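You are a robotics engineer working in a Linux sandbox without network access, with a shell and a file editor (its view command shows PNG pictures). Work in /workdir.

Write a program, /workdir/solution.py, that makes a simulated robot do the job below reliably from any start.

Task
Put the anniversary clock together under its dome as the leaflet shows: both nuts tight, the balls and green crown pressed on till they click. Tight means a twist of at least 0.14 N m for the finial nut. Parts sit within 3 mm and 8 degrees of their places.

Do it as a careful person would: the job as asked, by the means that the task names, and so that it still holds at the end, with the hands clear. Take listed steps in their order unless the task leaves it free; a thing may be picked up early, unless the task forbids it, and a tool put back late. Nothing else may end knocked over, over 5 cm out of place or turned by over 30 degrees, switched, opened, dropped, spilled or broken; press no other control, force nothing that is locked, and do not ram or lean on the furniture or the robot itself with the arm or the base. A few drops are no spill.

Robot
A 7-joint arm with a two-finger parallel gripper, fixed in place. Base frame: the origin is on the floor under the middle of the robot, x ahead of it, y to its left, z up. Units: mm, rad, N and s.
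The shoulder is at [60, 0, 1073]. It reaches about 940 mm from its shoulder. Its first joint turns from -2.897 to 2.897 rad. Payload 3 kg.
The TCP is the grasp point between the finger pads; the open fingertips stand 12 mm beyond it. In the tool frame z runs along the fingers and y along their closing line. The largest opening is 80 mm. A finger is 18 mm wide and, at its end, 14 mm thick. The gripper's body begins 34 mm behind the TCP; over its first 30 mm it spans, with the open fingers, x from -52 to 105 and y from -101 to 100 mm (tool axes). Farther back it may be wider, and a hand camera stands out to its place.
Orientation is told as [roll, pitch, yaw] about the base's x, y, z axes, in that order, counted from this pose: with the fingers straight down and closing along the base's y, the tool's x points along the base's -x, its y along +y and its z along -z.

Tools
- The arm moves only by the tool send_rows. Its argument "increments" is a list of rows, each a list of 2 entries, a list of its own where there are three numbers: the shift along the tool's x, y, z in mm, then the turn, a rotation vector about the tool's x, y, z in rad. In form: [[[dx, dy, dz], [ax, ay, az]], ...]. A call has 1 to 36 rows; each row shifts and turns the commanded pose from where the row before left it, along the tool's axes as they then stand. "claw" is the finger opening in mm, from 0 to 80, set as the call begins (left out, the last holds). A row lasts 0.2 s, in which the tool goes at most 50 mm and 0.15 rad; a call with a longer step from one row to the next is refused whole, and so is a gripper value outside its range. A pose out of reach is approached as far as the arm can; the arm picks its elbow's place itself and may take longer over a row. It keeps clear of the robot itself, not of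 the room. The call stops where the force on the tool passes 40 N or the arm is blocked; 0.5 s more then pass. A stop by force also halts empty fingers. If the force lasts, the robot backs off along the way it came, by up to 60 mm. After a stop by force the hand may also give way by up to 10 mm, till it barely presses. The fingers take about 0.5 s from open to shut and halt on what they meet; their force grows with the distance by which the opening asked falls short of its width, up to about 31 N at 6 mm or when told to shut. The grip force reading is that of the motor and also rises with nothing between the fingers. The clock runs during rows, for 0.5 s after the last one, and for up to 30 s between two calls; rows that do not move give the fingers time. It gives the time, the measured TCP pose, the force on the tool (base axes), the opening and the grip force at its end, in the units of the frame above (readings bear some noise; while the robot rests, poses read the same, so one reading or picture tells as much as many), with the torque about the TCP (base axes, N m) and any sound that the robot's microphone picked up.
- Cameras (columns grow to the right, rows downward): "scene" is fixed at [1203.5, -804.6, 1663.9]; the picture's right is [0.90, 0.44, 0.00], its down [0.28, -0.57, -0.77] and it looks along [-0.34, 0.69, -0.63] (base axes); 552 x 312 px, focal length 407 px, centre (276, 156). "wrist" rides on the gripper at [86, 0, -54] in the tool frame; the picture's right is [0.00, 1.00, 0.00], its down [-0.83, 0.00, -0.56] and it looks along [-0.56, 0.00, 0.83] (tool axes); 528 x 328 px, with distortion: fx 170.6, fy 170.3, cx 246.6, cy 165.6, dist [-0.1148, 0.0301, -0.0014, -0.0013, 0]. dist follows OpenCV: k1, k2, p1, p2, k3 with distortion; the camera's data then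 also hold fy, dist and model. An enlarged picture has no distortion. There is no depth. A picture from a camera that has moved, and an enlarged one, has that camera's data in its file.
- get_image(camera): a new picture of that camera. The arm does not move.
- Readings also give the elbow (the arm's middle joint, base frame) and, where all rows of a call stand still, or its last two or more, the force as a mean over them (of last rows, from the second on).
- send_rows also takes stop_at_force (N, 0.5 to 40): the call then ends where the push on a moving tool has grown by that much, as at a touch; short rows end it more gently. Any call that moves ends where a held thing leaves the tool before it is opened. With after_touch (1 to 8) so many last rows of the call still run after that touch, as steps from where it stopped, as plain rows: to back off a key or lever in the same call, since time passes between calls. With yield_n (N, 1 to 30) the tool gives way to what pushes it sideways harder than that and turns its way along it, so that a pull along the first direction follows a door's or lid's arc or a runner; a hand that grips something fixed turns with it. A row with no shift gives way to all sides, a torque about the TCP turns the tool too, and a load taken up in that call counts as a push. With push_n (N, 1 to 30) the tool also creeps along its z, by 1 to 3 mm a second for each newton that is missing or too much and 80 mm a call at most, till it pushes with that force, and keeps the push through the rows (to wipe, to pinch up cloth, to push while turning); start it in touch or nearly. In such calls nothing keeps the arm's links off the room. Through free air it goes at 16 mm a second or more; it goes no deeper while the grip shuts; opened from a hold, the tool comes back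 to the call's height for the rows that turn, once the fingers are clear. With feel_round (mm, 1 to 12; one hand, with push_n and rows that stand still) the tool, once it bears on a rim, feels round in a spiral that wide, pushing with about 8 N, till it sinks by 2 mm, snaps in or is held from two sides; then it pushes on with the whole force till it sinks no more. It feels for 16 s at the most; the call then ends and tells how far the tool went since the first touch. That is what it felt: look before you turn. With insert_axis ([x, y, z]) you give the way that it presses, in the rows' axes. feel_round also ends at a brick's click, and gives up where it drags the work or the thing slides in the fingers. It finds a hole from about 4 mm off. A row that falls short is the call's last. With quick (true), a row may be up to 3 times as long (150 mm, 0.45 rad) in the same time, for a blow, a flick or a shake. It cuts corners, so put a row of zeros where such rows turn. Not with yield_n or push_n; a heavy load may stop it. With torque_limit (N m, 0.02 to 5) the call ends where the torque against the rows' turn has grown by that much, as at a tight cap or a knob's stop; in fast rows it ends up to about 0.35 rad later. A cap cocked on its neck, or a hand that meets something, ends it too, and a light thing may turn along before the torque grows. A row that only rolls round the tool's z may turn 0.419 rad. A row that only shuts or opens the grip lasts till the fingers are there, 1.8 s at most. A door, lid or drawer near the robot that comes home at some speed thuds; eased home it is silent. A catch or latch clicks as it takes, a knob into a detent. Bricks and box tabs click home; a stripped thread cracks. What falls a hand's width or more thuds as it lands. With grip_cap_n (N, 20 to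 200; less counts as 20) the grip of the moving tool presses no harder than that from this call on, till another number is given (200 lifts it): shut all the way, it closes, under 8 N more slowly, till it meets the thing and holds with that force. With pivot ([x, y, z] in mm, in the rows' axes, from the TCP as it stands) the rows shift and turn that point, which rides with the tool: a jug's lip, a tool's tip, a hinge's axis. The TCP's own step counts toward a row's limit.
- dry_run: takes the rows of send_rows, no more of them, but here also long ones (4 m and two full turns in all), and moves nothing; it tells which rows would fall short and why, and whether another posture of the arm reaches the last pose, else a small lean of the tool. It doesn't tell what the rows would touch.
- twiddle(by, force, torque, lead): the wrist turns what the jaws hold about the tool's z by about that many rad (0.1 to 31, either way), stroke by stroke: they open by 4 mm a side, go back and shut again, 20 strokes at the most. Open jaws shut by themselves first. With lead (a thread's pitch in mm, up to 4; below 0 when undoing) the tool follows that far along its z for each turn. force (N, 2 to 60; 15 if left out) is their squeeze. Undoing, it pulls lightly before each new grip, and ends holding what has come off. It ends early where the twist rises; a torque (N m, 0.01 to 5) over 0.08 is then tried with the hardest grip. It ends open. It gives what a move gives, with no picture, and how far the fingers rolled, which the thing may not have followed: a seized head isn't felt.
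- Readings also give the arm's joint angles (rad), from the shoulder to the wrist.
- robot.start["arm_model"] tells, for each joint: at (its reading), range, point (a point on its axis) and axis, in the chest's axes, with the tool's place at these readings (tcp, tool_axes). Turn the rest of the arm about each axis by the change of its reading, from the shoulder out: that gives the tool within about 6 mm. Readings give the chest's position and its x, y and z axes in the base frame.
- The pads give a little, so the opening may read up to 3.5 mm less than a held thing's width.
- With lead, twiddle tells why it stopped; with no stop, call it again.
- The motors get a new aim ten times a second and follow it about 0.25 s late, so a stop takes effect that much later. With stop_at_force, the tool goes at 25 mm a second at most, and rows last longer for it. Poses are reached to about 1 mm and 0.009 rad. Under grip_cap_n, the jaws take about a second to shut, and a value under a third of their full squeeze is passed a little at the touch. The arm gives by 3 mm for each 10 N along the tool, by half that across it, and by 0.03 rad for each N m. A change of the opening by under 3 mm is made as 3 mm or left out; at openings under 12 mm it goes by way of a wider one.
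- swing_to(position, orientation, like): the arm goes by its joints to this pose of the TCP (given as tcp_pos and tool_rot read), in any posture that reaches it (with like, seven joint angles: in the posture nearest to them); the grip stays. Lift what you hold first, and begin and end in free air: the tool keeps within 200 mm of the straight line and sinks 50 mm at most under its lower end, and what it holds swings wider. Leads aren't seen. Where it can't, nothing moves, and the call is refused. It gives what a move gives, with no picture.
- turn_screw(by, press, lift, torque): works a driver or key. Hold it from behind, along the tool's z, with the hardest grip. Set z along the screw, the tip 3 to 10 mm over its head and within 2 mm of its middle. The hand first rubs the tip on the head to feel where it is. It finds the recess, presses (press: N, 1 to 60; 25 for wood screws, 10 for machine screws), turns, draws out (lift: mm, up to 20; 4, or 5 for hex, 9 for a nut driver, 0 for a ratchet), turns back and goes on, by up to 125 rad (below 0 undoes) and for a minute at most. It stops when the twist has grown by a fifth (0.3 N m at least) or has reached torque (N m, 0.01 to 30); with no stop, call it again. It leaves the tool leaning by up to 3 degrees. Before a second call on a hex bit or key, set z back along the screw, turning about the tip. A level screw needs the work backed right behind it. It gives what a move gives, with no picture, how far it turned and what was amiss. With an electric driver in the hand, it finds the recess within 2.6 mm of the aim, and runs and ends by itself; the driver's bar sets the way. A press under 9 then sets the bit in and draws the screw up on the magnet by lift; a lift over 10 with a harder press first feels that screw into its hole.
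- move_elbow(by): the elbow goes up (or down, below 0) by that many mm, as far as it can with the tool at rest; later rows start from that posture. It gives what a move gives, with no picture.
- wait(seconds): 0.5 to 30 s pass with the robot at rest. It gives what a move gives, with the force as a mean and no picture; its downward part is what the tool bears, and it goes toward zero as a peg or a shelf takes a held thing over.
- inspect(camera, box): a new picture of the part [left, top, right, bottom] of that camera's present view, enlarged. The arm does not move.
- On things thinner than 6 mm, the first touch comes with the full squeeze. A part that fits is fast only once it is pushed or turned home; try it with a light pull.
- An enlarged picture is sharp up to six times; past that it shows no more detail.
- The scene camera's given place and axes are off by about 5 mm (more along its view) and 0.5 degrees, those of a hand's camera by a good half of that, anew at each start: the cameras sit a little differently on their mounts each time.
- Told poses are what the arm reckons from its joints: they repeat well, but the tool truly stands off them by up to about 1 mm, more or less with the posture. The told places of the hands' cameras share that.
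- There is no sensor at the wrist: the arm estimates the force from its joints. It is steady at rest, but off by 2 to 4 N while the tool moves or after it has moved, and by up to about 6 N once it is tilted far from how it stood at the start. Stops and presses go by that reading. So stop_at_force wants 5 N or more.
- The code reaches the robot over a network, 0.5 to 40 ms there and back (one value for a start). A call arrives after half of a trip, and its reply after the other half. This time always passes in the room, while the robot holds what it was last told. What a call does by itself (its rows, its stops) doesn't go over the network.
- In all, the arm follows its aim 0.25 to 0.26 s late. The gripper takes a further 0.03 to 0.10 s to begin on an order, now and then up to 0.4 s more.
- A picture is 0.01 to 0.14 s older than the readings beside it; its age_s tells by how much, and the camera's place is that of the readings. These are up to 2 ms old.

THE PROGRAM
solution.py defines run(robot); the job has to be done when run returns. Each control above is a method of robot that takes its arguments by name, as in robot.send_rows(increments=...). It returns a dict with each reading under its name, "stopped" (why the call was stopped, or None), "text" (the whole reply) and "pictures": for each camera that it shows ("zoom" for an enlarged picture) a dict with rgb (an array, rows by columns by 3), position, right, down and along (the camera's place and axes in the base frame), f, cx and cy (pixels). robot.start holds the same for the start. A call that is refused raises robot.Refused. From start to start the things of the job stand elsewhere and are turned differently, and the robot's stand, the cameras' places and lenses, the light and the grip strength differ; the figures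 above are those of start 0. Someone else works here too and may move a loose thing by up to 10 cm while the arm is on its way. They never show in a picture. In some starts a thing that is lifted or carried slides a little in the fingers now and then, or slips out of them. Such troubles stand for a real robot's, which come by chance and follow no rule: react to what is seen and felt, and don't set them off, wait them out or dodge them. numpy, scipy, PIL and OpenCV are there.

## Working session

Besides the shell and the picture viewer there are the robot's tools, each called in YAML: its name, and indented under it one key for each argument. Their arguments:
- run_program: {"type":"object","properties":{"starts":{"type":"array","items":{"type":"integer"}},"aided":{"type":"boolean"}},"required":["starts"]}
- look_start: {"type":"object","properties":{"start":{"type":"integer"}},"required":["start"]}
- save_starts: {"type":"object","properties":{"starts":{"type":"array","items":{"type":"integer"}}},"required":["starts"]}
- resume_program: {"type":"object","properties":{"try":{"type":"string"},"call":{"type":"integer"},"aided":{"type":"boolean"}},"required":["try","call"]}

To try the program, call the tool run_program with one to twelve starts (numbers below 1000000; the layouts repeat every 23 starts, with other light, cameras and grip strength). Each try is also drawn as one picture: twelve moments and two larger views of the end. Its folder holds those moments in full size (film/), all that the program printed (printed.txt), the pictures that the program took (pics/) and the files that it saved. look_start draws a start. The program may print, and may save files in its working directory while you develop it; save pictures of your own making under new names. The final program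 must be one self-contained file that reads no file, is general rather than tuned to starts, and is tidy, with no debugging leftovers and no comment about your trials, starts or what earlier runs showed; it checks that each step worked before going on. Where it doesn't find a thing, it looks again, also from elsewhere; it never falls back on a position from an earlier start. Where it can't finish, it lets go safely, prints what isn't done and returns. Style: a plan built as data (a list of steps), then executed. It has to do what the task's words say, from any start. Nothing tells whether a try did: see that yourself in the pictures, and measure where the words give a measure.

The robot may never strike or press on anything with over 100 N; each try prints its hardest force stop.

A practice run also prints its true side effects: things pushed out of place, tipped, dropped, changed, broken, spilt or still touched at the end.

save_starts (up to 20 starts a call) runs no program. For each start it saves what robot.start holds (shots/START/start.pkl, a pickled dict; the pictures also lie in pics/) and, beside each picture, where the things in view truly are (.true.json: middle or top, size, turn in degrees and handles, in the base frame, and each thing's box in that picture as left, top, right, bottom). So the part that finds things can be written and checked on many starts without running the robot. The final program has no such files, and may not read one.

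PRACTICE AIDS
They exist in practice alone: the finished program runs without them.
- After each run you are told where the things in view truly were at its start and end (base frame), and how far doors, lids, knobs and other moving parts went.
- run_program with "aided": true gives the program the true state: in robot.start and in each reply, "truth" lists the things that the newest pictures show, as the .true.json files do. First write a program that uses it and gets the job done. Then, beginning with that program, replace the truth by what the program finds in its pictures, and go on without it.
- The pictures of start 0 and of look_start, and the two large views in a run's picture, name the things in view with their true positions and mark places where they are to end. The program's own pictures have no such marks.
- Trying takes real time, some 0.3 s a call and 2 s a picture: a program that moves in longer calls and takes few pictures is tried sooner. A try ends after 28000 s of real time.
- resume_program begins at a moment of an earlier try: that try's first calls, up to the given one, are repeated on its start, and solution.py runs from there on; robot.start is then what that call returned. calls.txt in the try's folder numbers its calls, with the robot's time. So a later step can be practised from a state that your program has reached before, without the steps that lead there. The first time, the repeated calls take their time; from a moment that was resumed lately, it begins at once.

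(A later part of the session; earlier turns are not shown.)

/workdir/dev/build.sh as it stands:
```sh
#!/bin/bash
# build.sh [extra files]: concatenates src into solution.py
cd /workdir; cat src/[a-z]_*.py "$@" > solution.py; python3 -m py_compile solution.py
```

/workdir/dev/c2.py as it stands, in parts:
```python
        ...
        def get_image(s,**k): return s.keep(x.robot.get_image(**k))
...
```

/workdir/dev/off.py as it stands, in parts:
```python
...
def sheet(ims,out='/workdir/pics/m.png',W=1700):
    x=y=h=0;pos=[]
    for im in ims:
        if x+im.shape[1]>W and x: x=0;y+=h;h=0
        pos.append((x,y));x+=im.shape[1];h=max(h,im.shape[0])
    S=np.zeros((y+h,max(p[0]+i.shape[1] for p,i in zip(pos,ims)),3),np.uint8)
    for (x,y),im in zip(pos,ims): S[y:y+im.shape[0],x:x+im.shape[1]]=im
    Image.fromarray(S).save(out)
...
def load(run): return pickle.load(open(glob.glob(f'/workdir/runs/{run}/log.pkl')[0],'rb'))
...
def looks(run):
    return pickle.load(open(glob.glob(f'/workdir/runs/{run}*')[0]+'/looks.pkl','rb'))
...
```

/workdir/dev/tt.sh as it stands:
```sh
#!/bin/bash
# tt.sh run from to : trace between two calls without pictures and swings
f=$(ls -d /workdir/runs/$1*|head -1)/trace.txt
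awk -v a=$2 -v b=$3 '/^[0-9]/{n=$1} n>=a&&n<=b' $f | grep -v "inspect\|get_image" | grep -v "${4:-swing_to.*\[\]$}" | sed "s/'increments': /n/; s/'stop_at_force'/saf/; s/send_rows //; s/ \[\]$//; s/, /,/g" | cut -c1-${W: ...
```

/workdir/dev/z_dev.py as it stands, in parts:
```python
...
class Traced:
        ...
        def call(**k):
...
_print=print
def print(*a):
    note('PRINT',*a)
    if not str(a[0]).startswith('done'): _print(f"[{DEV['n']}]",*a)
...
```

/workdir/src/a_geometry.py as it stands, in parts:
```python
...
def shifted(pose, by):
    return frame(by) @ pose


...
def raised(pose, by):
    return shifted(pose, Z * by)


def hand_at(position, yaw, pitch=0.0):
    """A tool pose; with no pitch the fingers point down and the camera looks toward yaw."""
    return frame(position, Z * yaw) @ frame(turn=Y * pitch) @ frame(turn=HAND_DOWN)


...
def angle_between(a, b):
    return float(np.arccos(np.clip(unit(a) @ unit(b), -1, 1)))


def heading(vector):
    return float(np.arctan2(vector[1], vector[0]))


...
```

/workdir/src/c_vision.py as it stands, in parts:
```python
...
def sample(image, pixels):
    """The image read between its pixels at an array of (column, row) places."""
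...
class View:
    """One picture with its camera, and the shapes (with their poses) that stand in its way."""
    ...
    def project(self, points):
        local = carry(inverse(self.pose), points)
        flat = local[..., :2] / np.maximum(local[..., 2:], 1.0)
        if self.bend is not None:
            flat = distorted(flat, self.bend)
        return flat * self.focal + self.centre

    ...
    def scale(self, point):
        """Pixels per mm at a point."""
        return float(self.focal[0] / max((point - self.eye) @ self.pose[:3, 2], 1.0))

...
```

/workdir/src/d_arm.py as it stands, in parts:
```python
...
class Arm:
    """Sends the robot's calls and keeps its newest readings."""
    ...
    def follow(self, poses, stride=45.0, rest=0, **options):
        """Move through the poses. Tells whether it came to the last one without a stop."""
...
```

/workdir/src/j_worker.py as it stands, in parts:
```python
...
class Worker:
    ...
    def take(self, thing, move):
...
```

```bash
cd /workdir && cat runs/034_start11/printed.txt | head -20; dev/tt.sh 034_start11 40 70 | head -60
```

```text
[58] trouble (make room round the base): there is no clear way for the arm
[58] trouble (make room round the base): there is no clear way for the arm
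[58] trouble (make room round the base): there is no clear way for the arm
[58] trouble (make room round the base): there is no clear way for the arm
[58] trouble (make room round the base): there is no clear way for the arm
[58] trouble (make room round the base): there is no clear way for the arm
[58] could not stand clear: there is no clear way for the arm
[58] not done: make room round the base; put the pendulum on the centre pin; press ball 1 onto the pendulum; press ball 2 onto the pendulum; press ball 3 onto the pendulum; press ball 4 onto the pendulum; square the pendulum; put foot 1 on its rod; put foot 2 on its rod; put pillar 1 on its rod; put pillar 2 on its rod; lay the platform on the pillars; screw nut 1 tight; screw nut 2 tight; stand the movement on the platform; press the crown onto the movement; set the dome over the clock; stand clear
calls 58 pics 37 real 96s cpu 34s
   # survey 24.54 table 738.63 mount [-0.91,1.51,-2.1] [0.21,2.78,3.18]
   #    base [498.76,502.68,799.13]
   #    board [169.4,606.47,748.13]
   #    leaflet [650.89,751.82,870.76]
   #    dome [709.08,137.49,858.78]
   #    rest [465.46,267.66,747.13]
   #    movement [621.22,368.65,779.73]
   #    platform [598.85,262.78,745.63]
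   #    pillar [187.24,695.87,769.63]
   #    pillar [26.45,582.69,769.63]
   #    pendulum [287.46,418.38,767.53]
   #    foot [410.99,612.18,744.63]
   #    ball [42.78,628.6,748.25]
   #    foot [71.35,560.29,744.63]
   #    ball [386.37,570.5,748.25]
   #    ball [374.66,306.82,748.25]
   #    crown [371.99,441.13,746.46]
   #    ball [145.28,448.72,748.25]
   #    nut [384.53,398.63,748.18]
   #    nut [517.36,157.51,748.18]
   # PRINT done: find the parts
   # end find the parts True 72s real 25s cpu
   # ===== make room round the base
   # update nut 2 True [0.71,0.71] [395.33,409.9,748.19] ERR [-0.9,-1.0,-0.8] tilt 90/90 yaw -133/-133.0
   # update pendulum 2 True [0.78,0.83] [287.57,418.75,738.65] ERR [-0.4,-0.2,-1.4] tilt 0/0 yaw 79/79.0
   # update crown 2 True [0.71,0.79] [378.58,456.11,748.37] ERR [-0.4,-1.2,-1.5] tilt 97/97 yaw 67/-113.0
   # move nut 3.2s ('cost',1.59,'slide',0.0,'open',26,33,'take z',[-0.0,0.0,-1.0],'put z',[-0.0,0.0,-1.0],'in tool',[-6.4,0.0,3.5])
50 {n2,'claw': 26.0} -> 63.2 [388.8,397.8,845.5] [0.0,-0.005,-0.164] F[-1.5,1.1,0.7] w26.0
   # update nut 1 True [0.71,0.71,0.72] [395.37,409.77,748.18] ERR [-0.9,-1.1,-0.8] tilt 90/90 yaw -133/-133.0
   # update pendulum 1 True [0.78,0.83,0.8] [287.58,418.74,738.67] ERR [-0.4,-0.3,-1.4] tilt 0/0 yaw 79/79.0
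   # update crown 1 True [0.71,0.79,0.84] [378.57,456.09,748.35] ERR [-0.4,-1.2,-1.5] tilt 97/97 yaw 67/-113.0
55 {n3} -> 67.3 [391.2,405.3,776.9] [0.001,0.002,0.817] F[-1.1,-0.6,-0.1] w26.0
56 {n7,saf: 8.0} -> 69.2 [391.3,405.4,752.1] [0.001,0.002,0.817] F[-0.8,-0.8,-0.7] w26.0
57 {n2,'claw': 0.0} -> 70.3 [391.3,405.3,752.0] [0.001,0.002,0.817] F[-0.7,-0.9,-0.6] w17.8
58 {n5} -> 71.9 [391.0,404.8,801.4] [0.001,0.002,0.817] F[0.7,0.3,-1.8] w17.8
   # PRINT trouble (make room round the base): there is no clear way for the arm
   # move nut 0.0s None
   # move nut 0.1s ('cost',0.09,'slide',0.0,'open',19,33,'take z',[-0.0,-0.0,-1.0],'put z',[-0.0,-0.0,-1.0],'in tool',[-6.0,-0.0,3.8])
   # PRINT trouble (make room round the base): there is no clear way for the arm
   # move nut 0.0s None
   # move nut 0.1s ('cost',0.09,'slide',0.0,'open',19,33,'take z',[-0.0,-0.0,-1.0],'put z',[-0.0,-0.0,-1.0],'in tool',[-6.0,-0.0,3.8])
   # PRINT trouble (make room round the base): there is no clear way for the arm
   # move nut 0.0s None
   # move nut 0.1s ('cost',0.09,'slide',0.0,'open',19,33,'take z',[-0.0,-0.0,-1.0],'put z',[-0.0,-0.0,-1.0],'in tool',[-6.0,-0.0,3.8])
   # PRINT trouble (make room round the base): there is no clear way for the arm
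   # move nut 0.0s None
   # move nut 0.1s ('cost',0.09,'slide',0.0,'open',19,33,'take z',[-0.0,-0.0,-1.0],'put z',[-0.0,-0.0,-1.0],'in tool',[-6.0,-0.0,3.8])
   # PRINT trouble (make room round the base): there is no clear way for the arm
   # move nut 0.0s None
   # move nut 0.1s ('cost',0.09,'slide',0.0,'open',19,33,'take z',[-0.0,-0.0,-1.0],'put z',[-0.0,-0.0,-1.0],'in tool',[-6.0,-0.0,3.8])
   # PRINT trouble (make room round the base): there is no clear way for the arm
   # end make room round the base False 23s real 9s cpu
   # move nut 0.0s None
   # move nut 0.1s ('cost',0.09,'slide',0.0,'open',19,33,'take z',[-0.0,-0.0,-1.0],'put z',[-0.0,-0.0,-1.0],'in tool',[-6.0,-0.0,3.8])
   # PRINT could not stand clear: there is no clear way for the arm
   # PRINT not done: make room round the base; put the pendulum on the centre pin; press ball 1 onto the pendulum; press ball 2 onto the pendulum; press ball 3 onto the pendulum; press ball 4 onto the pendulum;
```

```bash
cd /workdir && cat runs/034_start20/printed.txt | head -30; cat runs/034_start8/printed.txt | head; W=190 dev/tt.sh 034_start8 575 705 | head -120
```

```text
[496] trouble (screw nut 1 tight): the nut slipped out of the fingers
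[596] trouble (screw nut 2 tight): the nut slipped out of the fingers
[641] trouble (screw nut 2 tight): the fingers did not get hold of the nut
[656] trouble (screw nut 2 tight): the nut is not where it was
[740] trouble (screw nut 2 tight): the nut does not go on
[781] trouble (screw nut 2 tight): the base is not where it was
[925] trouble (press the crown onto the movement): the base is not where it was
[965] trouble (press the crown onto the movement): the crown is not where it was
[995] trouble (press the crown onto the movement): the crown is not where it was
[1019] trouble (press the crown onto the movement): the base is not where it was
[1042] trouble (press the crown onto the movement): the base is not where it was
[1098] trouble (press the crown onto the movement): the crown is not where it was
[1102] not done: press the crown onto the movement; set the dome over the clock; stand clear
calls 1102 pics 482 real 1828s cpu 227s
[620] trouble (stand the movement on the platform): the movement does not go on
[641] trouble (stand the movement on the platform): the movement is not where it was
calls 781 pics 255 real 1604s cpu 156s
   # update movement 2 True [0.81,0.77] [489.92,403.12,739.33] ERR [-0.2,1.6,-0.6] tilt 0/0 yaw -168/-168.0
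   # move movement 0.1s ('cost',0.1,'slide',0,'open',47,47,'take z',[0.0,0.0,-1.0],'put z',[0.0,0.0,-1.0],'in tool',[0.0,0.0,57.5])
579 {n2,'claw': 47.0} -> 1123.7 [494.1,388.9,910.8] [0.002,0.002,1.8] F[1.3,-0.2,0.7] w47.0
   # update movement 1 True [0.82,0.77,0.73] [489.97,402.76,739.36] ERR [-0.1,1.2,-0.5] tilt 0/0 yaw -168/-168.0
584 {n3} -> 1130.0 [490.4,403.1,822.0] [0.003,0.0,0.216] F[1.6,0.3,0.2] w47.0
585 {n7,saf: 8.0} -> 1131.9 [488.9,402.6,796.5] [0.002,0.0,0.216] F[0.7,-1.4,2.3] w47.0
586 {n2,'claw': 0.0} -> 1133.0 [488.8,402.6,796.7] [0.002,0.0,0.216] F[0.5,-1.6,2.3] w33.0
587 {n5} -> 1134.5 [489.1,402.2,846.9] [0.002,0.0,0.216] F[0.1,0.3,-2.0] w33.0
   # held movement [0.71] in tool [-0.26,-0.09,55.68] [0.02,0.0,-1.0] ERR [-1.7,0.8,0.4] tilt 1/0 yaw -167/-168.0
   # move movement 0.0s ('cost',0.1,'slide',0,'open',32.8,47,'take z',[-0.0,0.0,-1.0],'put z',[-0.0,-0.02,-1.0],'in tool',[-0.3,-0.1,55.7])
   # held movement [0.54] in tool [-0.24,-0.13,54.99] [0.04,0.0,-1.0] ERR [-0.1,-2.2,1.4] tilt 1/1 yaw -89/-90.0
   # update base 1 True [0.71,0.78,0.76] [211.08,430.04,739.31] ERR [0.1,1.0,-1.2] tilt 0/0 yaw 90/90.0
593 {n4,saf: 8.0} -> 1140.6 [211.0,432.3,917.9] [0.0,0.045,1.573] F[0.7,0.0,-1.7] w33.0
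594 {n1,saf: 8.0} -> 1141.4 [210.8,431.8,917.0] [0.0,0.045,1.573] F[0.6,-0.1,-1.7] w33.0
595 {n8,saf: 8.0} -> 1143.0 [210.8,431.7,913.2] [0.0,0.045,1.573] F[0.3,-0.4,-1.5] w33.0 ["stopped in row 6: the force on the tool changed by as much as was asked; the commanded pose now lie
   # lower -> 9.34 ERR [-1.0,-2.2,37.3] tilt 1/3 yaw -89/-90.0
596 {n5} -> 1144.6 [210.9,432.2,948.1] [0.0,0.045,1.573] F[0.9,-0.9,-1.1] w33.0
   # held movement [0.47] in tool [-0.49,-0.13,54.43] [0.06,0.0,-1.0] ERR [-0.6,-2.5,1.7] tilt 1/3 yaw -89/-90.0
   # update base 1 True [0.71,0.78,0.76,0.76] [211.05,429.95,739.35] ERR [0.0,0.9,-1.1] tilt 0/0 yaw 90/90.0
599 {n4,saf: 8.0} -> 1147.7 [210.9,433.0,916.6] [0.002,0.054,1.573] F[0.0,-0.3,-2.2] w33.0
600 {n1,saf: 8.0} -> 1148.4 [210.8,432.9,916.7] [0.002,0.054,1.573] F[0.0,-0.5,-2.0] w33.0
601 {n8,saf: 8.0} -> 1150.1 [210.9,433.0,913.3] [0.002,0.054,1.573] F[-1.7,-4.4,8.0] w33.0 ["stopped in row 6: the force on the tool changed by as much as was asked; the commanded pose now l
   # lower -> 9.99 ERR [-0.6,-2.3,36.8] tilt 1/4 yaw -89/-90.0
602 {n5} -> 1151.6 [210.9,432.9,947.9] [0.002,0.074,1.565] F[0.8,-1.2,-1.7] w33.0
   # held movement [0.52] in tool [-8.22,-0.14,53.19] [0.21,0.0,-0.98] ERR [-0.6,-0.5,2.8] tilt 8/5 yaw -90/-90.0
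   # update base 1 True [0.71,0.78,0.76,0.76,0.72] [211.03,429.91,739.4] ERR [0.0,0.9,-1.1] tilt 0/0 yaw 90/90.0
605 {n7,saf: 8.0} -> 1155.1 [212.4,433.7,919.2] [0.003,0.213,1.568] F[-1.5,-0.5,2.9] w33.0
606 {n2,saf: 8.0} -> 1156.0 [212.4,433.9,919.1] [0.002,0.213,1.568] F[-0.9,-1.7,7.5] w33.0
607 {n8,saf: 8.0} -> 1157.5 [212.5,433.7,919.1] [0.003,0.213,1.568] F[-0.4,-0.2,-1.2] w33.0 ["stopped in row 5: the force on the tool changed by as much as was asked; the commanded pose now 
   # lower -> 16.39 ERR [-1.5,0.4,30.7] tilt 8/13 yaw -90/-90.0
608 {n4} -> 1158.8 [212.1,432.0,946.8] [-0.003,0.225,1.566] F[1.6,-0.6,-2.6] w33.0
   # held movement [0.46] in tool [-8.73,-0.1,52.63] [0.24,0.0,-0.97] ERR [-0.3,-0.6,2.6] tilt 1/13 yaw -90/-90.0
   # update base 1 True [0.71,0.78,0.76,0.76,0.72,0.73] [211.02,429.87,739.46] ERR [0.0,0.9,-1.0] tilt 0/0 yaw 90/90.0
611 {n4,saf: 8.0} -> 1162.6 [209.9,432.6,919.5] [0.0,0.241,1.567] F[1.2,-1.3,-2.4] w33.0 ["stopped in row 4: the force on the tool changed by as much as was asked; the commanded pose now lie
   # lower -> 17.24 ERR [1.7,-0.5,29.5] tilt 1/14 yaw -90/-90.0
612 {n4} -> 1163.9 [209.7,433.8,947.2] [0.0,0.241,1.567] F[0.8,-0.6,-3.1] w33.0
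   # held movement [0.32] in tool [-7.48,-0.12,50.82] [0.25,0.0,-0.97] ERR [-0.9,-1.6,5.1] tilt 1/14 yaw -90/-90.0
   # update base 1 True [0.71,0.78,0.76,0.76,0.72,0.73,0.74] [211.03,429.84,739.52] ERR [0.0,0.8,-1.0] tilt 0/0 yaw 90/90.0
615 {n5,saf: 8.0} -> 1168.1 [211.3,436.9,918.9] [-0.005,0.251,1.566] F[0.9,-0.2,-0.9] w33.0 ["stopped in row 5: the force on the tool changed by as much as was asked; the commanded pose now 
   # lower -> 18.69 ERR [-3.0,-4.6,33.1] tilt 1/14 yaw -90/-90.0
616 {n4} -> 1169.4 [210.7,435.3,944.4] [0.003,0.249,1.567] F[1.0,-0.7,-3.6] w33.0
   # held movement [0.33] in tool [-11.44,-0.11,49.12] [0.3,-0.0,-0.95] ERR [-0.7,0.3,4.9] tilt 3/14 yaw -90/-90.0
   # update base 1 True [0.71,0.78,0.76,0.76,0.72,0.73,0.74,0.72] [211.03,429.9,739.58] ERR [0.0,0.9,-0.9] tilt 0/0 yaw 90/90.0
619 {n5,saf: 8.0} -> 1173.9 [210.5,432.0,913.8] [0.0,0.309,1.569] F[0.6,-0.9,-2.3] w33.0 ["stopped in row 5: the force on the tool changed by as much as was asked; the commanded pose now lie
   # lower -> 14.34 ERR [-0.9,5.4,35.9] tilt 3/18 yaw -90/-90.0
620 {n4} -> 1175.2 [210.4,432.1,943.6] [0.002,0.309,1.569] F[0.9,-1.3,-1.9] w33.0
   # PRINT trouble (stand the movement on the platform): the movement does not go on
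   # move movement 0.0s ('cost',0.23,'slide',0.0,'open',32.8,47,'take z',[-0.0,-0.3,-0.95],'put z',[-0.3,0.0,-0.95],'in tool',[-11.4,-0.1,49.1])
625 {n4,saf: 8.0} -> 1183.9 [596.6,-7.1,801.1] [-0.002,0.311,-0.012] F[1.5,-0.3,-2.0] w33.0 ["stopped in row 4: the force on the tool changed by as much as was asked; the commanded pose now 
   # lower -> 11.54 ERR [-382.0,435.1,147.4] tilt 0/18 yaw -90/179.0
626 {n2,'claw': 47.0} -> 1185.0 [596.7,-7.1,801.2] [-0.002,0.311,-0.012] F[1.4,-0.3,0.1] w47.0
627 {n6} -> 1186.7 [618.1,-7.8,867.9] [-0.002,0.311,-0.011] F[1.6,0.0,0.6] w47.0
   # update base 2 True [0.72,0.79] [211.01,430.3,739.59] ERR [0.0,1.3,-0.9] tilt 0/0 yaw 90/90.0
   # update movement 2 False [0.19,0.08] [592.89,-7.28,739.28] ERR [19.9,0.2,-0.6] tilt 0/0 yaw 180/180.0
   # PRINT trouble (stand the movement on the platform): the movement is not where it was
642 {n2,'claw': 80.0} -> 1214.0 [585.7,5.2,910.7] [0.0,-0.003,-1.061] F[0.0,-0.5,0.2] w79.9
   # update base 2 True [0.73,0.79] [211.15,430.01,739.59] ERR [0.1,1.0,-0.9] tilt 0/0 yaw 90/90.0
   # update movement 2 True [0.74,0.83] [573.34,-6.63,739.27] ERR [0.3,0.9,-0.6] tilt 0/0 yaw 180/180.0
   # move movement 0.1s ('cost',0.1,'slide',0,'open',47,47,'take z',[0.0,0.0,-1.0],'put z',[0.0,0.0,-1.0],'in tool',[0.0,0.0,57.5])
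673 {n2,'claw': 47.0} -> 1247.1 [566.4,6.1,910.6] [0.002,0.002,-1.058] F[0.0,-0.8,-0.3] w47.0
   # update movement 1 True [0.73,0.83,0.72] [573.52,-7.26,739.27] ERR [0.5,0.2,-0.6] tilt 0/0 yaw 180/180.0
676 {n3} -> 1250.7 [573.6,-7.2,822.2] [-0.002,-0.003,-0.007] F[1.7,-0.8,0.5] w47.0
677 {n7,saf: 8.0} -> 1252.6 [573.6,-7.1,796.3] [-0.002,-0.003,-0.007] F[1.6,-1.0,0.5] w47.0
678 {n2,'claw': 0.0} -> 1253.8 [573.5,-7.1,796.3] [0.0,-0.003,-0.007] F[1.1,-1.2,0.3] w33.0
679 {n5} -> 1255.3 [573.4,-7.1,846.4] [0.0,-0.003,-0.007] F[0.4,-1.0,-2.2] w33.0
   # held movement [0.69] in tool [0.92,-0.07,56.32] [-0.01,0.0,-1.0] ERR [-0.2,0.5,0.1] tilt 0/0 yaw 180/180.0
   # move movement 0.0s ('cost',0.09,'slide',0,'open',32.8,47,'take z',[0.0,-0.0,-1.0],'put z',[-0.0,0.01,-1.0],'in tool',[0.9,-0.1,56.3])
   # held movement [0.68] in tool [1.04,-0.05,55.75] [0.01,-0.0,-1.0] ERR [-0.4,-0.3,0.0] tilt 1/1 yaw -90/-90.0
   # update base 1 True [0.73,0.8,0.77] [211.07,430.0,739.61] ERR [0.1,1.0,-0.9] tilt 0/0 yaw 90/90.0
687 {n4,saf: 8.0} -> 1266.1 [211.3,431.3,918.0] [-0.003,0.009,1.569] F[0.0,-0.6,-1.3] w33.0
688 {n1,saf: 8.0} -> 1266.8 [210.7,432.1,919.1] [-0.002,0.016,1.569] F[1.1,-1.4,-2.0] w33.0
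689 {n8,saf: 8.0} -> 1269.0 [210.8,431.7,913.3] [-0.002,0.016,1.569] F[-0.7,-1.4,-2.0] w33.0 ["stopped in row 8: the force on the tool changed by as much as was asked; the commanded pose now
   # lower -> 8.36 ERR [-0.4,-1.4,37.4] tilt 1/1 yaw -90/-90.0
690 {n5} -> 1270.5 [210.6,431.4,949.5] [-0.002,0.016,1.569] F[1.2,-0.6,-2.4] w33.0
   # held movement [0.68] in tool [0.83,-0.05,55.56] [0.02,-0.0,-1.0] ERR [-0.9,-0.5,0.2] tilt 0/1 yaw -89/-90.0
   # update base 1 True [0.73,0.8,0.77,0.75] [211.17,430.36,739.62] ERR [0.2,1.4,-0.9] tilt 0/0 yaw 90/90.0
693 {n4,saf: 8.0} -> 1273.5 [211.2,432.6,917.4] [-0.002,0.017,1.561] F[0.8,-0.9,-3.0] w33.0
694 {n1,saf: 8.0} -> 1274.3 [211.0,432.7,919.0] [-0.002,0.016,1.561] F[0.4,-1.1,-2.9] w33.0
695 {n8,saf: 8.0} -> 1276.3 [210.5,431.9,912.9] [-0.002,0.017,1.561] F[0.5,-0.6,-2.3] w33.0 ["stopped in row 8: the force on the tool changed by as much as was asked; the commanded pose now 
   # lower -> 8.15 ERR [-0.6,-1.2,36.7] tilt 1/1 yaw -89/-91.0
696 {n5} -> 1277.8 [210.8,432.6,949.3] [0.0,0.024,1.569] F[0.7,-1.5,-3.1] w33.0
   # held movement [0.68] in tool [0.87,-0.05,55.55] [0.03,-0.0,-1.0] ERR [-0.5,-0.8,1.2] tilt 0/2 yaw -89/-90.0
   # update base 1 True [0.73,0.79,0.77,0.75,0.75] [211.08,430.05,739.65] ERR [0.1,1.0,-0.9] tilt 0/0 yaw 90/90.0
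699 {n4,saf: 8.0} -> 1281.1 [212.0,432.6,918.4] [0.0,0.024,1.569] F[1.3,-0.8,-2.0] w33.0
700 {n1,saf: 8.0} -> 1281.8 [213.0,432.6,918.6] [0.0,0.024,1.569] F[1.4,-0.4,-1.8] w33.0
701 {n8,saf: 8.0} -> 1283.8 [212.1,432.4,914.2] [-0.005,0.028,1.561] F[1.2,-0.7,-2.3] w33.0 ["stopped in row 7: the force on the tool changed by as much as was asked; the commanded pose now 
   # lower -> 9.44 ERR [-1.5,-0.8,36.1] tilt 0/2 yaw -89/-90.0
702 {n5} -> 1285.3 [212.8,432.4,949.5] [-0.004,0.028,1.562] F[0.4,-0.1,-2.6] w33.0
   # held movement [0.66] in tool [0.6,-0.02,55.54] [0.04,-0.0,-1.0] ERR [-0.4,-1.1,1.0] tilt 1/2 yaw -90/-90.0
   # update base 1 True [0.73,0.79,0.77,0.75,0.76,0.75] [211.1,429.99,739.68] ERR [0.1,1.0,-0.8] tilt 0/0 yaw 90/90.0
705 {n4,saf: 8.0} -> 1288.8 [210.1,432.6,918.6] [-0.003,0.036,1.56] F[0.3,-0.2,-1.9] w33.0
```

```bash
cd /workdir && cat dev/z_exp.py; grep -n "lower ->\|=====" runs/034_start8/trace.txt | cut -c1-90 | awk -F: '{print $1": "$2 $3}' > /tmp/l.txt; awk '/^[0-9]/{n=$1} /lower ->|=====/{print n, $0}' runs/034_start8/trace.txt | cut -c1-100; python3 - <<'E'
exec(open('/workdir/dev/off.py').read())
for run in ('034_start8','034_start5'):
    L=looks(run)[-1]
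    for t in L['truth']:
        if t['name'] in('clock base','clock platform','clock movement','finial nut','clock crown','pillar foot','clock pillar'): print(t['name'],t['centre'],t['yaw'],t['tilt'])
E
```

```text
def run(robot):
    r=Traced(robot);arm=Arm(r)
    arm.grip(0)
    g=hand_at((606.3+4,199.4,814.5),-3.115,0)
    arm.follow([raised(g,60),raised(g,20)]);arm.follow([g],4,rest=2)
    idle=arm.force.copy()
    for i in range(22):
        push=arm.force-idle
        arm.follow([shifted(arm.aim,np.r_[0.15*push[:2],-1.0])],rest=2)
        _print(arm.reply['tcp_pos'],(arm.force-idle).round(1),(arm.aim-g)[:3,3].round(1),arm.reply.get('heard'))
        if push[2]>30: break
    # ===== find the parts
53    # ===== make room round the base
53    # ===== put the pendulum on the centre pin
81    # lower -> -0.56 ERR [-1.3, 2.7, 58.9] tilt 0/2 yaw 91/-88.0
84    # ===== press ball 1 onto the pendulum
112    # lower -> 0.47 ERR [0.5, 0.6, 42.4] tilt 0/1 yaw -13/73.0
127    # ===== press ball 2 onto the pendulum
155    # lower -> 0.96 ERR [0.1, 0.3, 42.6] tilt 0/0 yaw 5/-101.0
171    # ===== press ball 3 onto the pendulum
212    # lower -> 0.43 ERR [0.0, 0.5, 42.9] tilt 0/1 yaw -28/152.0
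227    # ===== press ball 4 onto the pendulum
255    # lower -> 0.67 ERR [-0.5, 1.1, 42.8] tilt 0/0 yaw 2/95.0
270    # ===== square the pendulum
278    # ===== put foot 1 on its rod
312    # lower -> 0.08 ERR [0.7, 1.4, 98.1] tilt 0/1 yaw -13/-156.0
317    # ===== put foot 2 on its rod
350    # lower -> 0.67 ERR [1.0, 3.5, 78.8] tilt 1/0 yaw 1/-142.0
353    # ===== put pillar 1 on its rod
378    # lower -> 0.27 ERR [0.3, 0.7, 112.0] tilt 1/0 yaw -28/-66.0
381    # ===== put pillar 2 on its rod
410    # lower -> -0.03 ERR [-0.0, 1.2, 112.0] tilt 0/0 yaw 1/-82.0
413    # ===== lay the platform on the pillars
439    # lower -> -0.03 ERR [-1.0, 1.2, 50.1] tilt 0/0 yaw -89/-89.0
442    # ===== screw nut 1 tight
470    # lower -> 1.98 ERR [0.3, 1.8, 38.4] tilt 0/0 yaw -59/120.0
491    # ===== screw nut 2 tight
517    # lower -> 2.31 ERR [0.2, 1.6, 38.2] tilt 0/0 yaw 151/-27.0
523    # lower -> 6.55 ERR [-0.5, 1.9, 32.0] tilt 0/2 yaw 152/-29.0
529    # lower -> 7.19 ERR [-1.9, 2.3, 33.5] tilt 1/1 yaw 152/-29.0
535    # lower -> 5.35 ERR [2.3, 1.1, 35.1] tilt 0/1 yaw 151/-29.0
541    # lower -> 7.67 ERR [-0.5, -0.6, 34.3] tilt 1/1 yaw 151/-29.0
547    # lower -> 2.28 ERR [0.6, 3.7, 38.6] tilt 0/0 yaw 151/-30.0
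567    # ===== stand the movement on the platform
595    # lower -> 9.34 ERR [-1.0, -2.2, 37.3] tilt 1/3 yaw -89/-90.0
601    # lower -> 9.99 ERR [-0.6, -2.3, 36.8] tilt 1/4 yaw -89/-90.0
607    # lower -> 16.39 ERR [-1.5, 0.4, 30.7] tilt 8/13 yaw -90/-90.0
611    # lower -> 17.24 ERR [1.7, -0.5, 29.5] tilt 1/14 yaw -90/-90.0
615    # lower -> 18.69 ERR [-3.0, -4.6, 33.1] tilt 1/14 yaw -90/-90.0
619    # lower -> 14.34 ERR [-0.9, 5.4, 35.9] tilt 3/18 yaw -90/-90.0
625    # lower -> 11.54 ERR [-382.0, 435.1, 147.4] tilt 0/18 yaw -90/179.0
689    # lower -> 8.36 ERR [-0.4, -1.4, 37.4] tilt 1/1 yaw -90/-90.0
695    # lower -> 8.15 ERR [-0.6, -1.2, 36.7] tilt 1/1 yaw -89/-91.0
701    # lower -> 9.44 ERR [-1.5, -0.8, 36.1] tilt 0/2 yaw -89/-90.0
707    # lower -> 2.55 ERR [2.6, -1.1, 43.0] tilt 1/3 yaw -90/-90.0
712    # ===== press the crown onto the movement
742    # lower -> 3.29 ERR [1.1, 0.7, 43.3] tilt 1/0 yaw -180/2.0
745    # ===== set the dome over the clock
775    # lower -> 0.37 ERR [-0.4, 4.0, 230.5] tilt 1/0 yaw 45/161.0
778    # ===== stand clear
clock base [211.0, 429.0, 801.0] 90.0 0
pillar foot [211.0, 381.0, 777.0] -142.0 0
clock pillar [211.0, 381.0, 814.0] -83.0 0
pillar foot [210.0, 477.0, 777.0] -158.0 0
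clock pillar [210.0, 477.0, 814.0] -68.0 0
clock platform [211.0, 429.0, 852.0] -90.0 0
clock movement [211.0, 429.0, 891.0] -90.0 0
finial nut [211.0, 477.0, 865.0] 112.0 0
finial nut [211.0, 381.0, 865.0] -39.0 0
clock crown [211.0, 429.0, 940.0] 2.0 0
clock base [580.0, 199.0, 801.0] 85.0 0
pillar foot [584.0, 246.0, 777.0] 169.0 0
clock pillar [576.0, 151.0, 814.0] -64.0 0
pillar foot [577.0, 151.0, 777.0] 4.0 0
clock pillar [585.0, 246.0, 814.0] 63.0 0
clock platform [581.0, 199.0, 852.0] 85.0 0
clock movement [582.0, 198.0, 891.0] 85.0 0
finial nut [584.0, 247.0, 865.0] 93.0 0
finial nut [576.0, 151.0, 865.0] -72.0 0
clock crown [581.0, 198.0, 940.0] -52.0 0
```

```bash
cd /workdir && cat > dev/z_exp.py <<'E'
def run(robot):
    r=Traced(robot);arm=Arm.__new__(Arm);arm.robot=r;arm.clicks=0;arm.take(robot.start);arm.aim=arm.pose
    def truth(*names):
        T=r.get_image(camera='wrist')['truth']
        return [(t['centre'],t['yaw'],t['tilt']) for t in T if t['name'] in names]
    g=hand_at((210.3,430.7,917.5),1.571,0.01)
    for off,rad in (((0,1.5),3),((2,0),3),((0,-2.5),3),((-2,2),4),((0,3.5),4),((3.5,0),5)):
        h=shifted(g,(*off,0))
        arm.follow([raised(h,3),h],4,rest=2)
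        _print('OFF',off,arm.reply['tcp_pos'],truth('clock movement','clock base'))
        t=arm.reply['clock']
        rep=arm.call('send_rows',increments=[[[0,0,0],[0,0,0]]]*5,push_n=8,feel_round=rad)
        _print(round(rep['clock']-t,1),rep['tcp_pos'],rep['force'],rep['stopped'],[l for l in rep['text'].split('\n') if 'fe' in l][:2],truth('clock movement','clock base'))
        arm.follow([shifted(arm.pose,Z*(921-arm.pose[2,3]))],4)
E
dev/build.sh dev/z_dev.py dev/z_exp.py
```

```text
(no output)
```

resume_program:
  try: "034_start8"
  call: 688
  aided: true

```text
start 8: the program ran to its end; ended at 1309 s after 30 calls; force stops 0; side effects: ac works is still touched; picture: runs/035_start8/film.png
truly, at the start (base frame, mm): clock base middle [212.0, 432.0, 801.0], turned 91.0 degrees; pendulum middle [170.0, 688.0, 769.0], turned -119.0 degrees; pillar foot middle [308.0, 541.0, 746.0], turned -137.0 degrees; clock pillar middle [381.0, 578.0, 771.0], turned -86.0 degrees; pillar foot middle [302.0, 609.0, 746.0], turned -142.0 degrees; clock pillar middle [20.0, 474.0, 771.0], turned -42.0 degrees; clock platform middle [491.0, 108.0, 747.0], turned 142.0 degrees; clock movement middle [490.0, 402.0, 781.0], turned -168.0 degrees; glass dome middle [647.0, 286.0, 860.0], turned 115.0 degrees; pendulum ball middle [252.0, 648.0, 749.0], turned 86.0 degrees; pendulum ball middle [-122.0, 677.0, 749.0], turned -106.0 degrees; pendulum ball middle [107.0, 744.0, 749.0], turned -179.0 degrees; pendulum ball middle [52.0, 763.0, 749.0], turned 93.0 degrees; finial nut middle [382.0, 395.0, 749.0], turned -131.0 degrees; finial nut middle [407.0, 111.0, 749.0], turned 105.0 degrees; clock crown middle [150.0, 792.0, 748.0], turned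 -39.0 degrees
truly, at the end (base frame, mm): clock base middle [211.0, 429.0, 801.0], turned 90.0 degrees; pendulum middle [211.0, 429.0, 804.0], turned 0.0 degrees; pillar foot middle [211.0, 381.0, 777.0], turned -142.0 degrees; clock pillar middle [211.0, 381.0, 814.0], turned -83.0 degrees; clock pillar middle [210.0, 477.0, 814.0], turned -68.0 degrees; clock platform middle [211.0, 429.0, 852.0], turned -90.0 degrees; clock movement middle [211.0, 430.0, 907.0], turned -90.0 degrees; glass dome middle [647.0, 286.0, 860.0], turned 115.0 degrees; pendulum ball middle [211.0, 455.0, 789.0], turned 158.0 degrees; pendulum ball middle [211.0, 403.0, 789.0], turned -12.0 degrees; pendulum ball middle [237.0, 429.0, 789.0], turned 155.0 degrees; pendulum ball middle [185.0, 429.0, 789.0], turned 94.0 degrees; finial nut middle [211.0, 477.0, 865.0], turned 112.0 degrees; finial nut middle [211.0, 381.0, 865.0], turned -39.0 degrees; clock crown middle [150.0, 792.0, 748.0], turned -39.0 degrees; platform rest middle [325.0, 269.0, 749.0], turned -45.0 degrees
OFF (0, 1.5) [210.5, 432.3, 917.3] [([211.0, 429.0, 801.0], 90.0, 0), ([211.0, 431.0, 902.0], -90.0, 1)]
2.9 [210.6, 430.7, 906.7] [1.0, -1.1, -2.1] stopped in row 5: it sank and bears again, or is held from two sides; the commanded pose is now the measured one [] [([211.0, 429.0, 801.0], 90.0, 0), ([210.0, 430.0, 892.0], -90.0, 1)]
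OFF (2, 0) [212.2, 430.9, 917.6] [([211.0, 429.0, 801.0], 90.0, 0), ([212.0, 430.0, 903.0], -90.0, 1)]
2.9 [211.0, 430.4, 906.3] [1.3, -1.1, -1.8] stopped in row 5: it sank and bears again, or is held from two sides; the commanded pose is now the measured one [] [([211.0, 429.0, 801.0], 90.0, 0), ([211.0, 429.0, 891.0], -89.0, 0)]
OFF (0, -2.5) [210.7, 428.2, 917.5] [([211.0, 429.0, 801.0], 90.0, 0), ([211.0, 427.0, 903.0], -90.0, 1)]
6.7 [210.5, 430.4, 906.3] [1.2, -0.9, -0.5] stopped in row 5: it sank and bears again, or is held from two sides; the commanded pose is now the measured one [] [([211.0, 429.0, 801.0], 90.0, 0), ([210.0, 430.0, 891.0], -89.0, 0)]
OFF (-2, 2) [208.5, 433.4, 916.1] [([211.0, 429.0, 801.0], 90.0, 0), ([208.0, 432.0, 901.0], -90.0, 0)]
4.8 [210.5, 430.3, 906.0] [-0.1, 0.4, -1.5] stopped in row 5: it sank and bears again, or is held from two sides; the commanded pose is now the measured one [] [([211.0, 429.0, 801.0], 90.0, 0), ([210.0, 429.0, 891.0], -90.0, 0)]
OFF (0, 3.5) [210.3, 434.7, 917.6] [([211.0, 429.0, 801.0], 90.0, 0), ([210.0, 434.0, 903.0], -90.0, 0)]
4.5 [210.7, 430.9, 906.1] [0.1, -0.5, -1.7] stopped in row 5: it sank and bears again, or is held from two sides; the commanded pose is now the measured one [] [([211.0, 429.0, 801.0], 90.0, 0), ([211.0, 429.0, 891.0], -90.0, 0)]
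OFF (3.5, 0) [213.8, 430.2, 917.4] [([211.0, 429.0, 801.0], 90.0, 0), ([214.0, 429.0, 903.0], -90.0, 0)]
3.7 [211.0, 430.4, 905.8] [0.2, -0.1, -2.4] stopped in row 5: it sank and bears again, or is held from two sides; the commanded pose is now the measured one [] [([211.0, 429.0, 801.0], 90.0, 0), ([211.0, 429.0, 891.0], -90.0, 0)]
```

```bash
cd /workdir; W=170 dev/tt.sh 034_start8 512 523; W=170 dev/tt.sh 034_start8 543 566; W=170 dev/tt.sh 034_start8 738 745;  W=170 dev/tt.sh 034_start8 108 113
```

```text
   # held nut [0.76] in tool [-5.69,-0.03,3.21] [1.0,-0.0,-0.01] ERR [0.2,0.7,1.2] tilt 0/1 yaw 151/-29.0
   # update base 1 True [0.74,0.78,0.71] [211.75,433.84,739.35] ERR [-0.2,1.8,-1.1] tilt 0/0 yaw 91/91.0
515 {n4,saf: 8.0} -> 892.4 [215.4,384.6,869.9] [-0.278,1.561,-0.782] F[2.5,3.0,-1.4] w17.9
516 {n1,saf: 8.0} -> 893.2 [215.6,384.6,870.1] [-0.269,1.561,-0.773] F[2.6,3.1,-1.5] w17.9
517 {n7,saf: 8.0} -> 895.2 [216.2,383.6,863.4] [-0.22,1.56,-0.726] F[3.2,3.0,0.2] w17.9 ["stopped in row 7: the force on the tool changed by as much as was asked; the com
   # lower -> 2.31 ERR [0.2,1.6,38.2] tilt 0/0 yaw 151/-27.0
518 {n5} -> 896.7 [215.3,384.4,901.2] [0.106,1.56,-0.389] F[2.4,3.7,-1.3] w18.1
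   # held nut [0.74] in tool [-8.59,-0.0,3.37] [1.0,0.0,-0.01] ERR [0.4,1.0,1.1] tilt 0/1 yaw 152/-29.0
   # update base 1 True [0.74,0.78,0.72,0.47] [211.61,433.48,739.34] ERR [-0.4,3.5,-1.2] tilt 0/0 yaw 91/91.0
521 {n4,saf: 8.0} -> 899.4 [215.5,384.7,872.8] [0.14,1.56,-0.356] F[1.9,3.1,-0.5] w18.1
522 {n1,saf: 8.0} -> 900.1 [216.0,383.5,872.8] [0.129,1.56,-0.367] F[1.7,2.9,-1.1] w18.1
523 {n7,saf: 8.0} -> 901.6 [216.0,382.8,870.5] [0.063,1.56,-0.433] F[1.8,0.8,1.0] w17.9 ["stopped in row 5: the force on the tool changed by as much as was asked; the com
   # lower -> 6.55 ERR [-0.5,1.9,32.0] tilt 0/2 yaw 152/-29.0
   # held nut [0.75] in tool [-8.74,-0.03,3.37] [1.0,0.0,0.01] ERR [0.6,0.8,0.8] tilt 0/1 yaw 151/-29.0
   # update base 1 True [0.73,0.78,0.71,0.66,0.65,0.67,0.68,0.64] [211.36,432.18,739.3] ERR [-0.6,2.2,-1.2] tilt 0/0 yaw 91/91.0
545 {n4,saf: 8.0} -> 928.1 [215.5,381.0,873.3] [-2.922,1.564,2.857] F[2.4,3.7,-0.8] w17.9
546 {n1,saf: 8.0} -> 928.8 [215.4,381.0,873.0] [-2.873,1.564,2.904] F[2.3,3.6,-1.0] w17.9
547 {n7,saf: 8.0} -> 930.9 [215.6,381.0,866.3] [-2.983,1.564,2.794] F[1.9,4.3,-0.6] w17.9 ["stopped in row 7: the force on the tool changed by as much as was asked; the c
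   # lower -> 2.28 ERR [0.6,3.7,38.6] tilt 0/0 yaw 151/-30.0
548 {n2,'claw': 33.0} -> 932.0 [215.6,381.0,866.3] [-2.985,1.564,2.794] F[1.6,4.2,-0.7] w32.9
549 {n6} -> 933.7 [276.1,346.5,865.4] [-2.941,1.564,2.836] F[1.2,4.6,0.6] w32.9
   # height nut 0.0 ERR [0.3,2.2,-0.7] tilt 0/0 yaw 151/-30.0
551 {n2,'claw': 33.0} -> 934.9 [275.8,346.7,865.4] [-2.988,1.564,2.789] F[1.3,4.7,0.5] w32.9
556 {n3} -> 941.4 [212.2,383.4,893.2] [0.0,0.002,0.808] F[0.3,-0.8,0.1] w32.9
557 {n7,saf: 8.0} -> 943.3 [212.2,384.7,869.7] [0.0,0.0,0.808] F[0.7,-0.3,0.0] w32.9
558 {n2,'claw': 0.0} -> 944.4 [213.1,383.6,869.6] [0.0,0.002,0.805] F[3.8,-3.7,0.7] w17.5
559 twiddle {'by': 25,'force': 15,'torque': 0.2,'lead': 1.0} -> 1011.3 [211.2,381.7,866.6] [0.009,-0.007,-0.429] F[1.0,-0.4,-0.3] w28.1 ['fingers rolled: 20.071','strokes
560 twiddle {'by': 31,'force': 15,'torque': 0.2,'lead': 1.0} -> 1092.8 [211.5,381.2,864.0] [-0.01,-0.011,1.293] F[0.7,-1.5,0.1] w28.1 ['fingers rolled: 17.785','strokes: 
561 {n2,'claw': 33.0} -> 1093.7 [211.5,381.2,864.0] [-0.01,-0.011,1.293] F[0.7,-1.5,0.1] w33.0
562 {n6} -> 1095.4 [211.0,380.7,934.1] [-0.01,-0.011,1.293] F[1.4,0.0,-1.0] w33.0
   # update base 2 True [0.74,0.72] [210.86,430.15,739.29] ERR [-0.1,1.2,-1.2] tilt 0/0 yaw 90/90.0
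   # update base 1 True [0.71,0.71,0.76] [210.58,429.81,739.74] ERR [-0.4,0.8,-0.8] tilt 0/0 yaw 90/90.0
739 {n5,saf: 8.0} -> 1330.8 [215.2,430.1,942.5] [0.014,1.553,0.012] F[2.6,3.3,-1.3] w16.1
740 {n1,saf: 8.0} -> 1331.5 [215.0,430.0,941.4] [0.009,1.555,0.007] F[2.5,3.4,-1.8] w16.1
741 {n8,saf: 8.0} -> 1333.7 [215.5,429.8,933.2] [0.19,1.558,0.188] F[3.1,1.6,4.6] w16.1 ['heard: snap']
742 {n2,saf: 8.0} -> 1335.0 [215.8,429.7,933.2] [0.306,1.559,0.305] F[3.0,2.5,-1.9] w16.1 ["stopped in row 2: the force on the tool changed by as much as was asked; the c
   # lower -> 3.29 ERR [1.1,0.7,43.3] tilt 1/0 yaw -180/2.0
743 {n2,'claw': 31.0} -> 1336.1 [214.4,429.9,933.2] [0.07,1.552,0.07] F[2.9,2.6,-2.2] w31.1
744 {n6} -> 1337.8 [284.9,429.0,934.5] [0.06,1.55,0.059] F[2.8,3.7,-1.1] w31.1
   # height crown 0.5 ERR [-0.4,0.8,-1.1] tilt 0/0 yaw -180/2.0
   # PRINT done: press the crown onto the movement
   # end press the crown onto the movement True 47s real 5s cpu
   # ===== set the dome over the clock
   # update pendulum 1 True [0.54,0.49,0.6] [212.57,432.88,773.99] ERR [0.6,0.9,-1.1] tilt 0/0 yaw 91/-89.0
109 {n4,saf: 8.0} -> 134.4 [238.8,433.5,807.1] [-0.002,-0.176,-3.112] F[0.3,0.2,-0.3] w17.4
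110 {n1,saf: 8.0} -> 135.1 [238.8,433.3,807.0] [-0.002,-0.176,-3.112] F[0.3,0.1,-0.2] w17.4
111 {n8,saf: 8.0} -> 137.3 [238.6,433.7,796.5] [-0.002,-0.174,-3.121] F[0.6,-0.2,-0.2] w17.4
112 {n3,saf: 8.0} -> 138.4 [239.0,433.9,794.4] [-0.003,-0.175,-3.119] F[0.3,-0.8,4.7] w17.4
   # lower -> 0.47 ERR [0.5,0.6,42.4] tilt 0/1 yaw -13/73.0
113 {n2,'claw': 33.0} -> 139.9 [239.1,434.0,794.6] [-0.002,-0.175,-3.121] F[0.2,-1.0,0.4] w33.5
```

```bash
cd /workdir && cat dev/data.py dev/b1.py; python3 - <<'E'
exec(open('/workdir/dev/off.py').read())
import collections
for s in (48,53,61):
    D=load(f'027_start{s}')
    print(s,collections.Counter(d['tag'] for d in D['log']),D['log'][-1].keys())
E
```

```text
exec(open('/workdir/dev/off.py').read())
def survey_data(s):
    D=load(f'02[789]_start{s}')
    tiles=[View(d,D['error']) for d in D['log'] if d['tag']=='tile']
    T={(t['name'],tuple(t['centre'])):t for t in D['start']['truth']}
    for d in D['log']:
        if d['tag'] in('wide','tile'):
            for t in d['truth']: T[(t['name'],tuple(t['centre']))]=t
    return D,tiles,list(T.values())
exec(open('dev/off.py').read())
class Horizon:
    def __init__(s,radius,at,dip=0.03): s.radius,s.at,s.dip=radius,at,dip
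    def lines(s,eye,step):
        outward=np.c_[circle(1.0,int(4*s.radius/step)),np.full(int(4*s.radius/step),-s.dip)]
        p=s.radius*unit(outward+unit(eye))
        p=s.radius*unit(outward+unit(eye-p))
        return p,unit(np.roll(p,-1,0)-np.roll(p,1,0))
err=frame([-1.69,-0.17,-0.42])
V=[View(pc('030_start5',n),err) for n in (93,95,98)]
def build(p):
    sh=Shape([Sphere(p["r"])],[Horizon(p["r"],np.eye(4))],step=.5)
    return [(v,sh,frame([p['x'],p['y'],p['z']]),err@frame(turn=[p['a'],p['b'],0])) for v in V]
p=fit_params(build,dict(x=404.3,y=266.2,z=748.5,r=9.7,a=0,b=0),dict(a=.01,b=.01,r=1,z=.3),reaches=(2,1.5,1,.6,.4,.25))
pose=frame([p['x'],p['y'],p['z']])
sh=Shape([Sphere(p['r'])],[Horizon(p['r'],np.eye(4))],step=.5)
for v in V: print(edge_support(Shape([Sphere(p['r'])],step=.5),pose,[v]),edge_support(Shape([Sphere(p['r'])],[Horizon(p['r'],np.eye(4))],.5,True),pose,[v]))
sheet([draw(v,[(sh,pose)],k=3,crop=40) for v in V])
48 Counter({'tile': 16, 'wide': 4, 'finger': 4, 'low0': 4, 'low2': 4, 'base': 3, 'low3': 3, 'top0': 1, 'top2': 1}) dict_keys(['position', 'right', 'down', 'along', 'f', 'cx', 'cy', 'age_s', 'rgb', 'T', 'tag', 'g', 'q', 'truth'])
53 Counter({'tile': 16, 'wide': 4, 'finger': 4, 'low0': 4, 'low2': 4, 'base': 3, 'top0': 1, 'top2': 1}) dict_keys(['position', 'right', 'down', 'along', 'f', 'cx', 'cy', 'age_s', 'rgb', 'T', 'tag', 'g', 'q', 'truth'])
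61 Counter({'tile': 24, 'wide': 6, 'finger': 4, 'low0': 4, 'low2': 4, 'base': 3, 'top0': 1, 'top2': 1}) dict_keys(['position', 'right', 'down', 'along', 'f', 'cx', 'cy', 'age_s', 'rgb', 'T', 'tag', 'g', 'q', 'truth'])
```

```bash
cd /workdir && cat > dev/b2.py <<'E'
exec(open('/workdir/dev/off.py').read())
def ball_sets():
    for s in (48,53,61):
        D=load(f'027_start{s}')
        for k in '023':
            ds=[d for d in D['log'] if d['tag'] in('low'+k,'top'+k)]
            if not ds: continue
            V=[View(d,D['error']) for d in ds]
            T=[t for t in D['start']['truth']+ds[0]['truth'] if t['name']=='pendulum ball']
            t=min(T,key=lambda t:sum(np.linalg.norm(v.project(np.array(t['centre']))-v.size/2) for v in V))
            yield s,V,t
if __name__=='__main__':
    ims=[]
    for s,V,t in ball_sets():
        print(s,t['centre'],t['yaw'],t['tilt'],[(int(np.degrees(heading(v.eye-t['centre']))),int(90-np.degrees(angle_between(v.eye-t['centre'],Z)))) for v in V])
        for v in V+[V[0]]*(5-len(V)):
            c=v.project(np.array(t['centre']));r=15*v.scale(np.array(t['centre']))
            g=np.stack(np.meshgrid(np.linspace(r,-r,150),np.linspace(r,-r,150)),-1)+c
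            ims.append(sample(v.rgb,g))
    sheet(ims,W=1500)
E
python3 dev/b2.py
```

```text
48 [569.0, 475.0, 749.0] -126.0 0 [(-46, 24), (-106, 24), (163, 24), (133, 24), (135, 62)]
48 [377.0, 522.0, 749.0] -117.0 0 [(179, 24), (-90, 24), (29, 24), (89, 24), (60, 61)]
48 [186.0, 367.0, 750.0] 106.0 53 [(71, 24), (-18, 24), (-78, 11)]
53 [241.0, 736.0, 749.0] 143.0 155 [(-164, 25), (-104, 25), (-14, 25), (165, 25), (163, 62)]
53 [207.0, 763.0, 749.0] -119.0 0 [(-161, 25), (-71, 25), (-11, 25), (168, 25), (165, 62)]
61 [424.0, 701.0, 749.0] -138.0 155 [(-57, 25), (-177, 25), (-117, 25), (-177, 11), (151, 61)]
61 [565.0, 602.0, 749.0] 146.0 81 [(169, 25), (-69, 25), (-130, 25), (139, 25), (-159, 61)]
```

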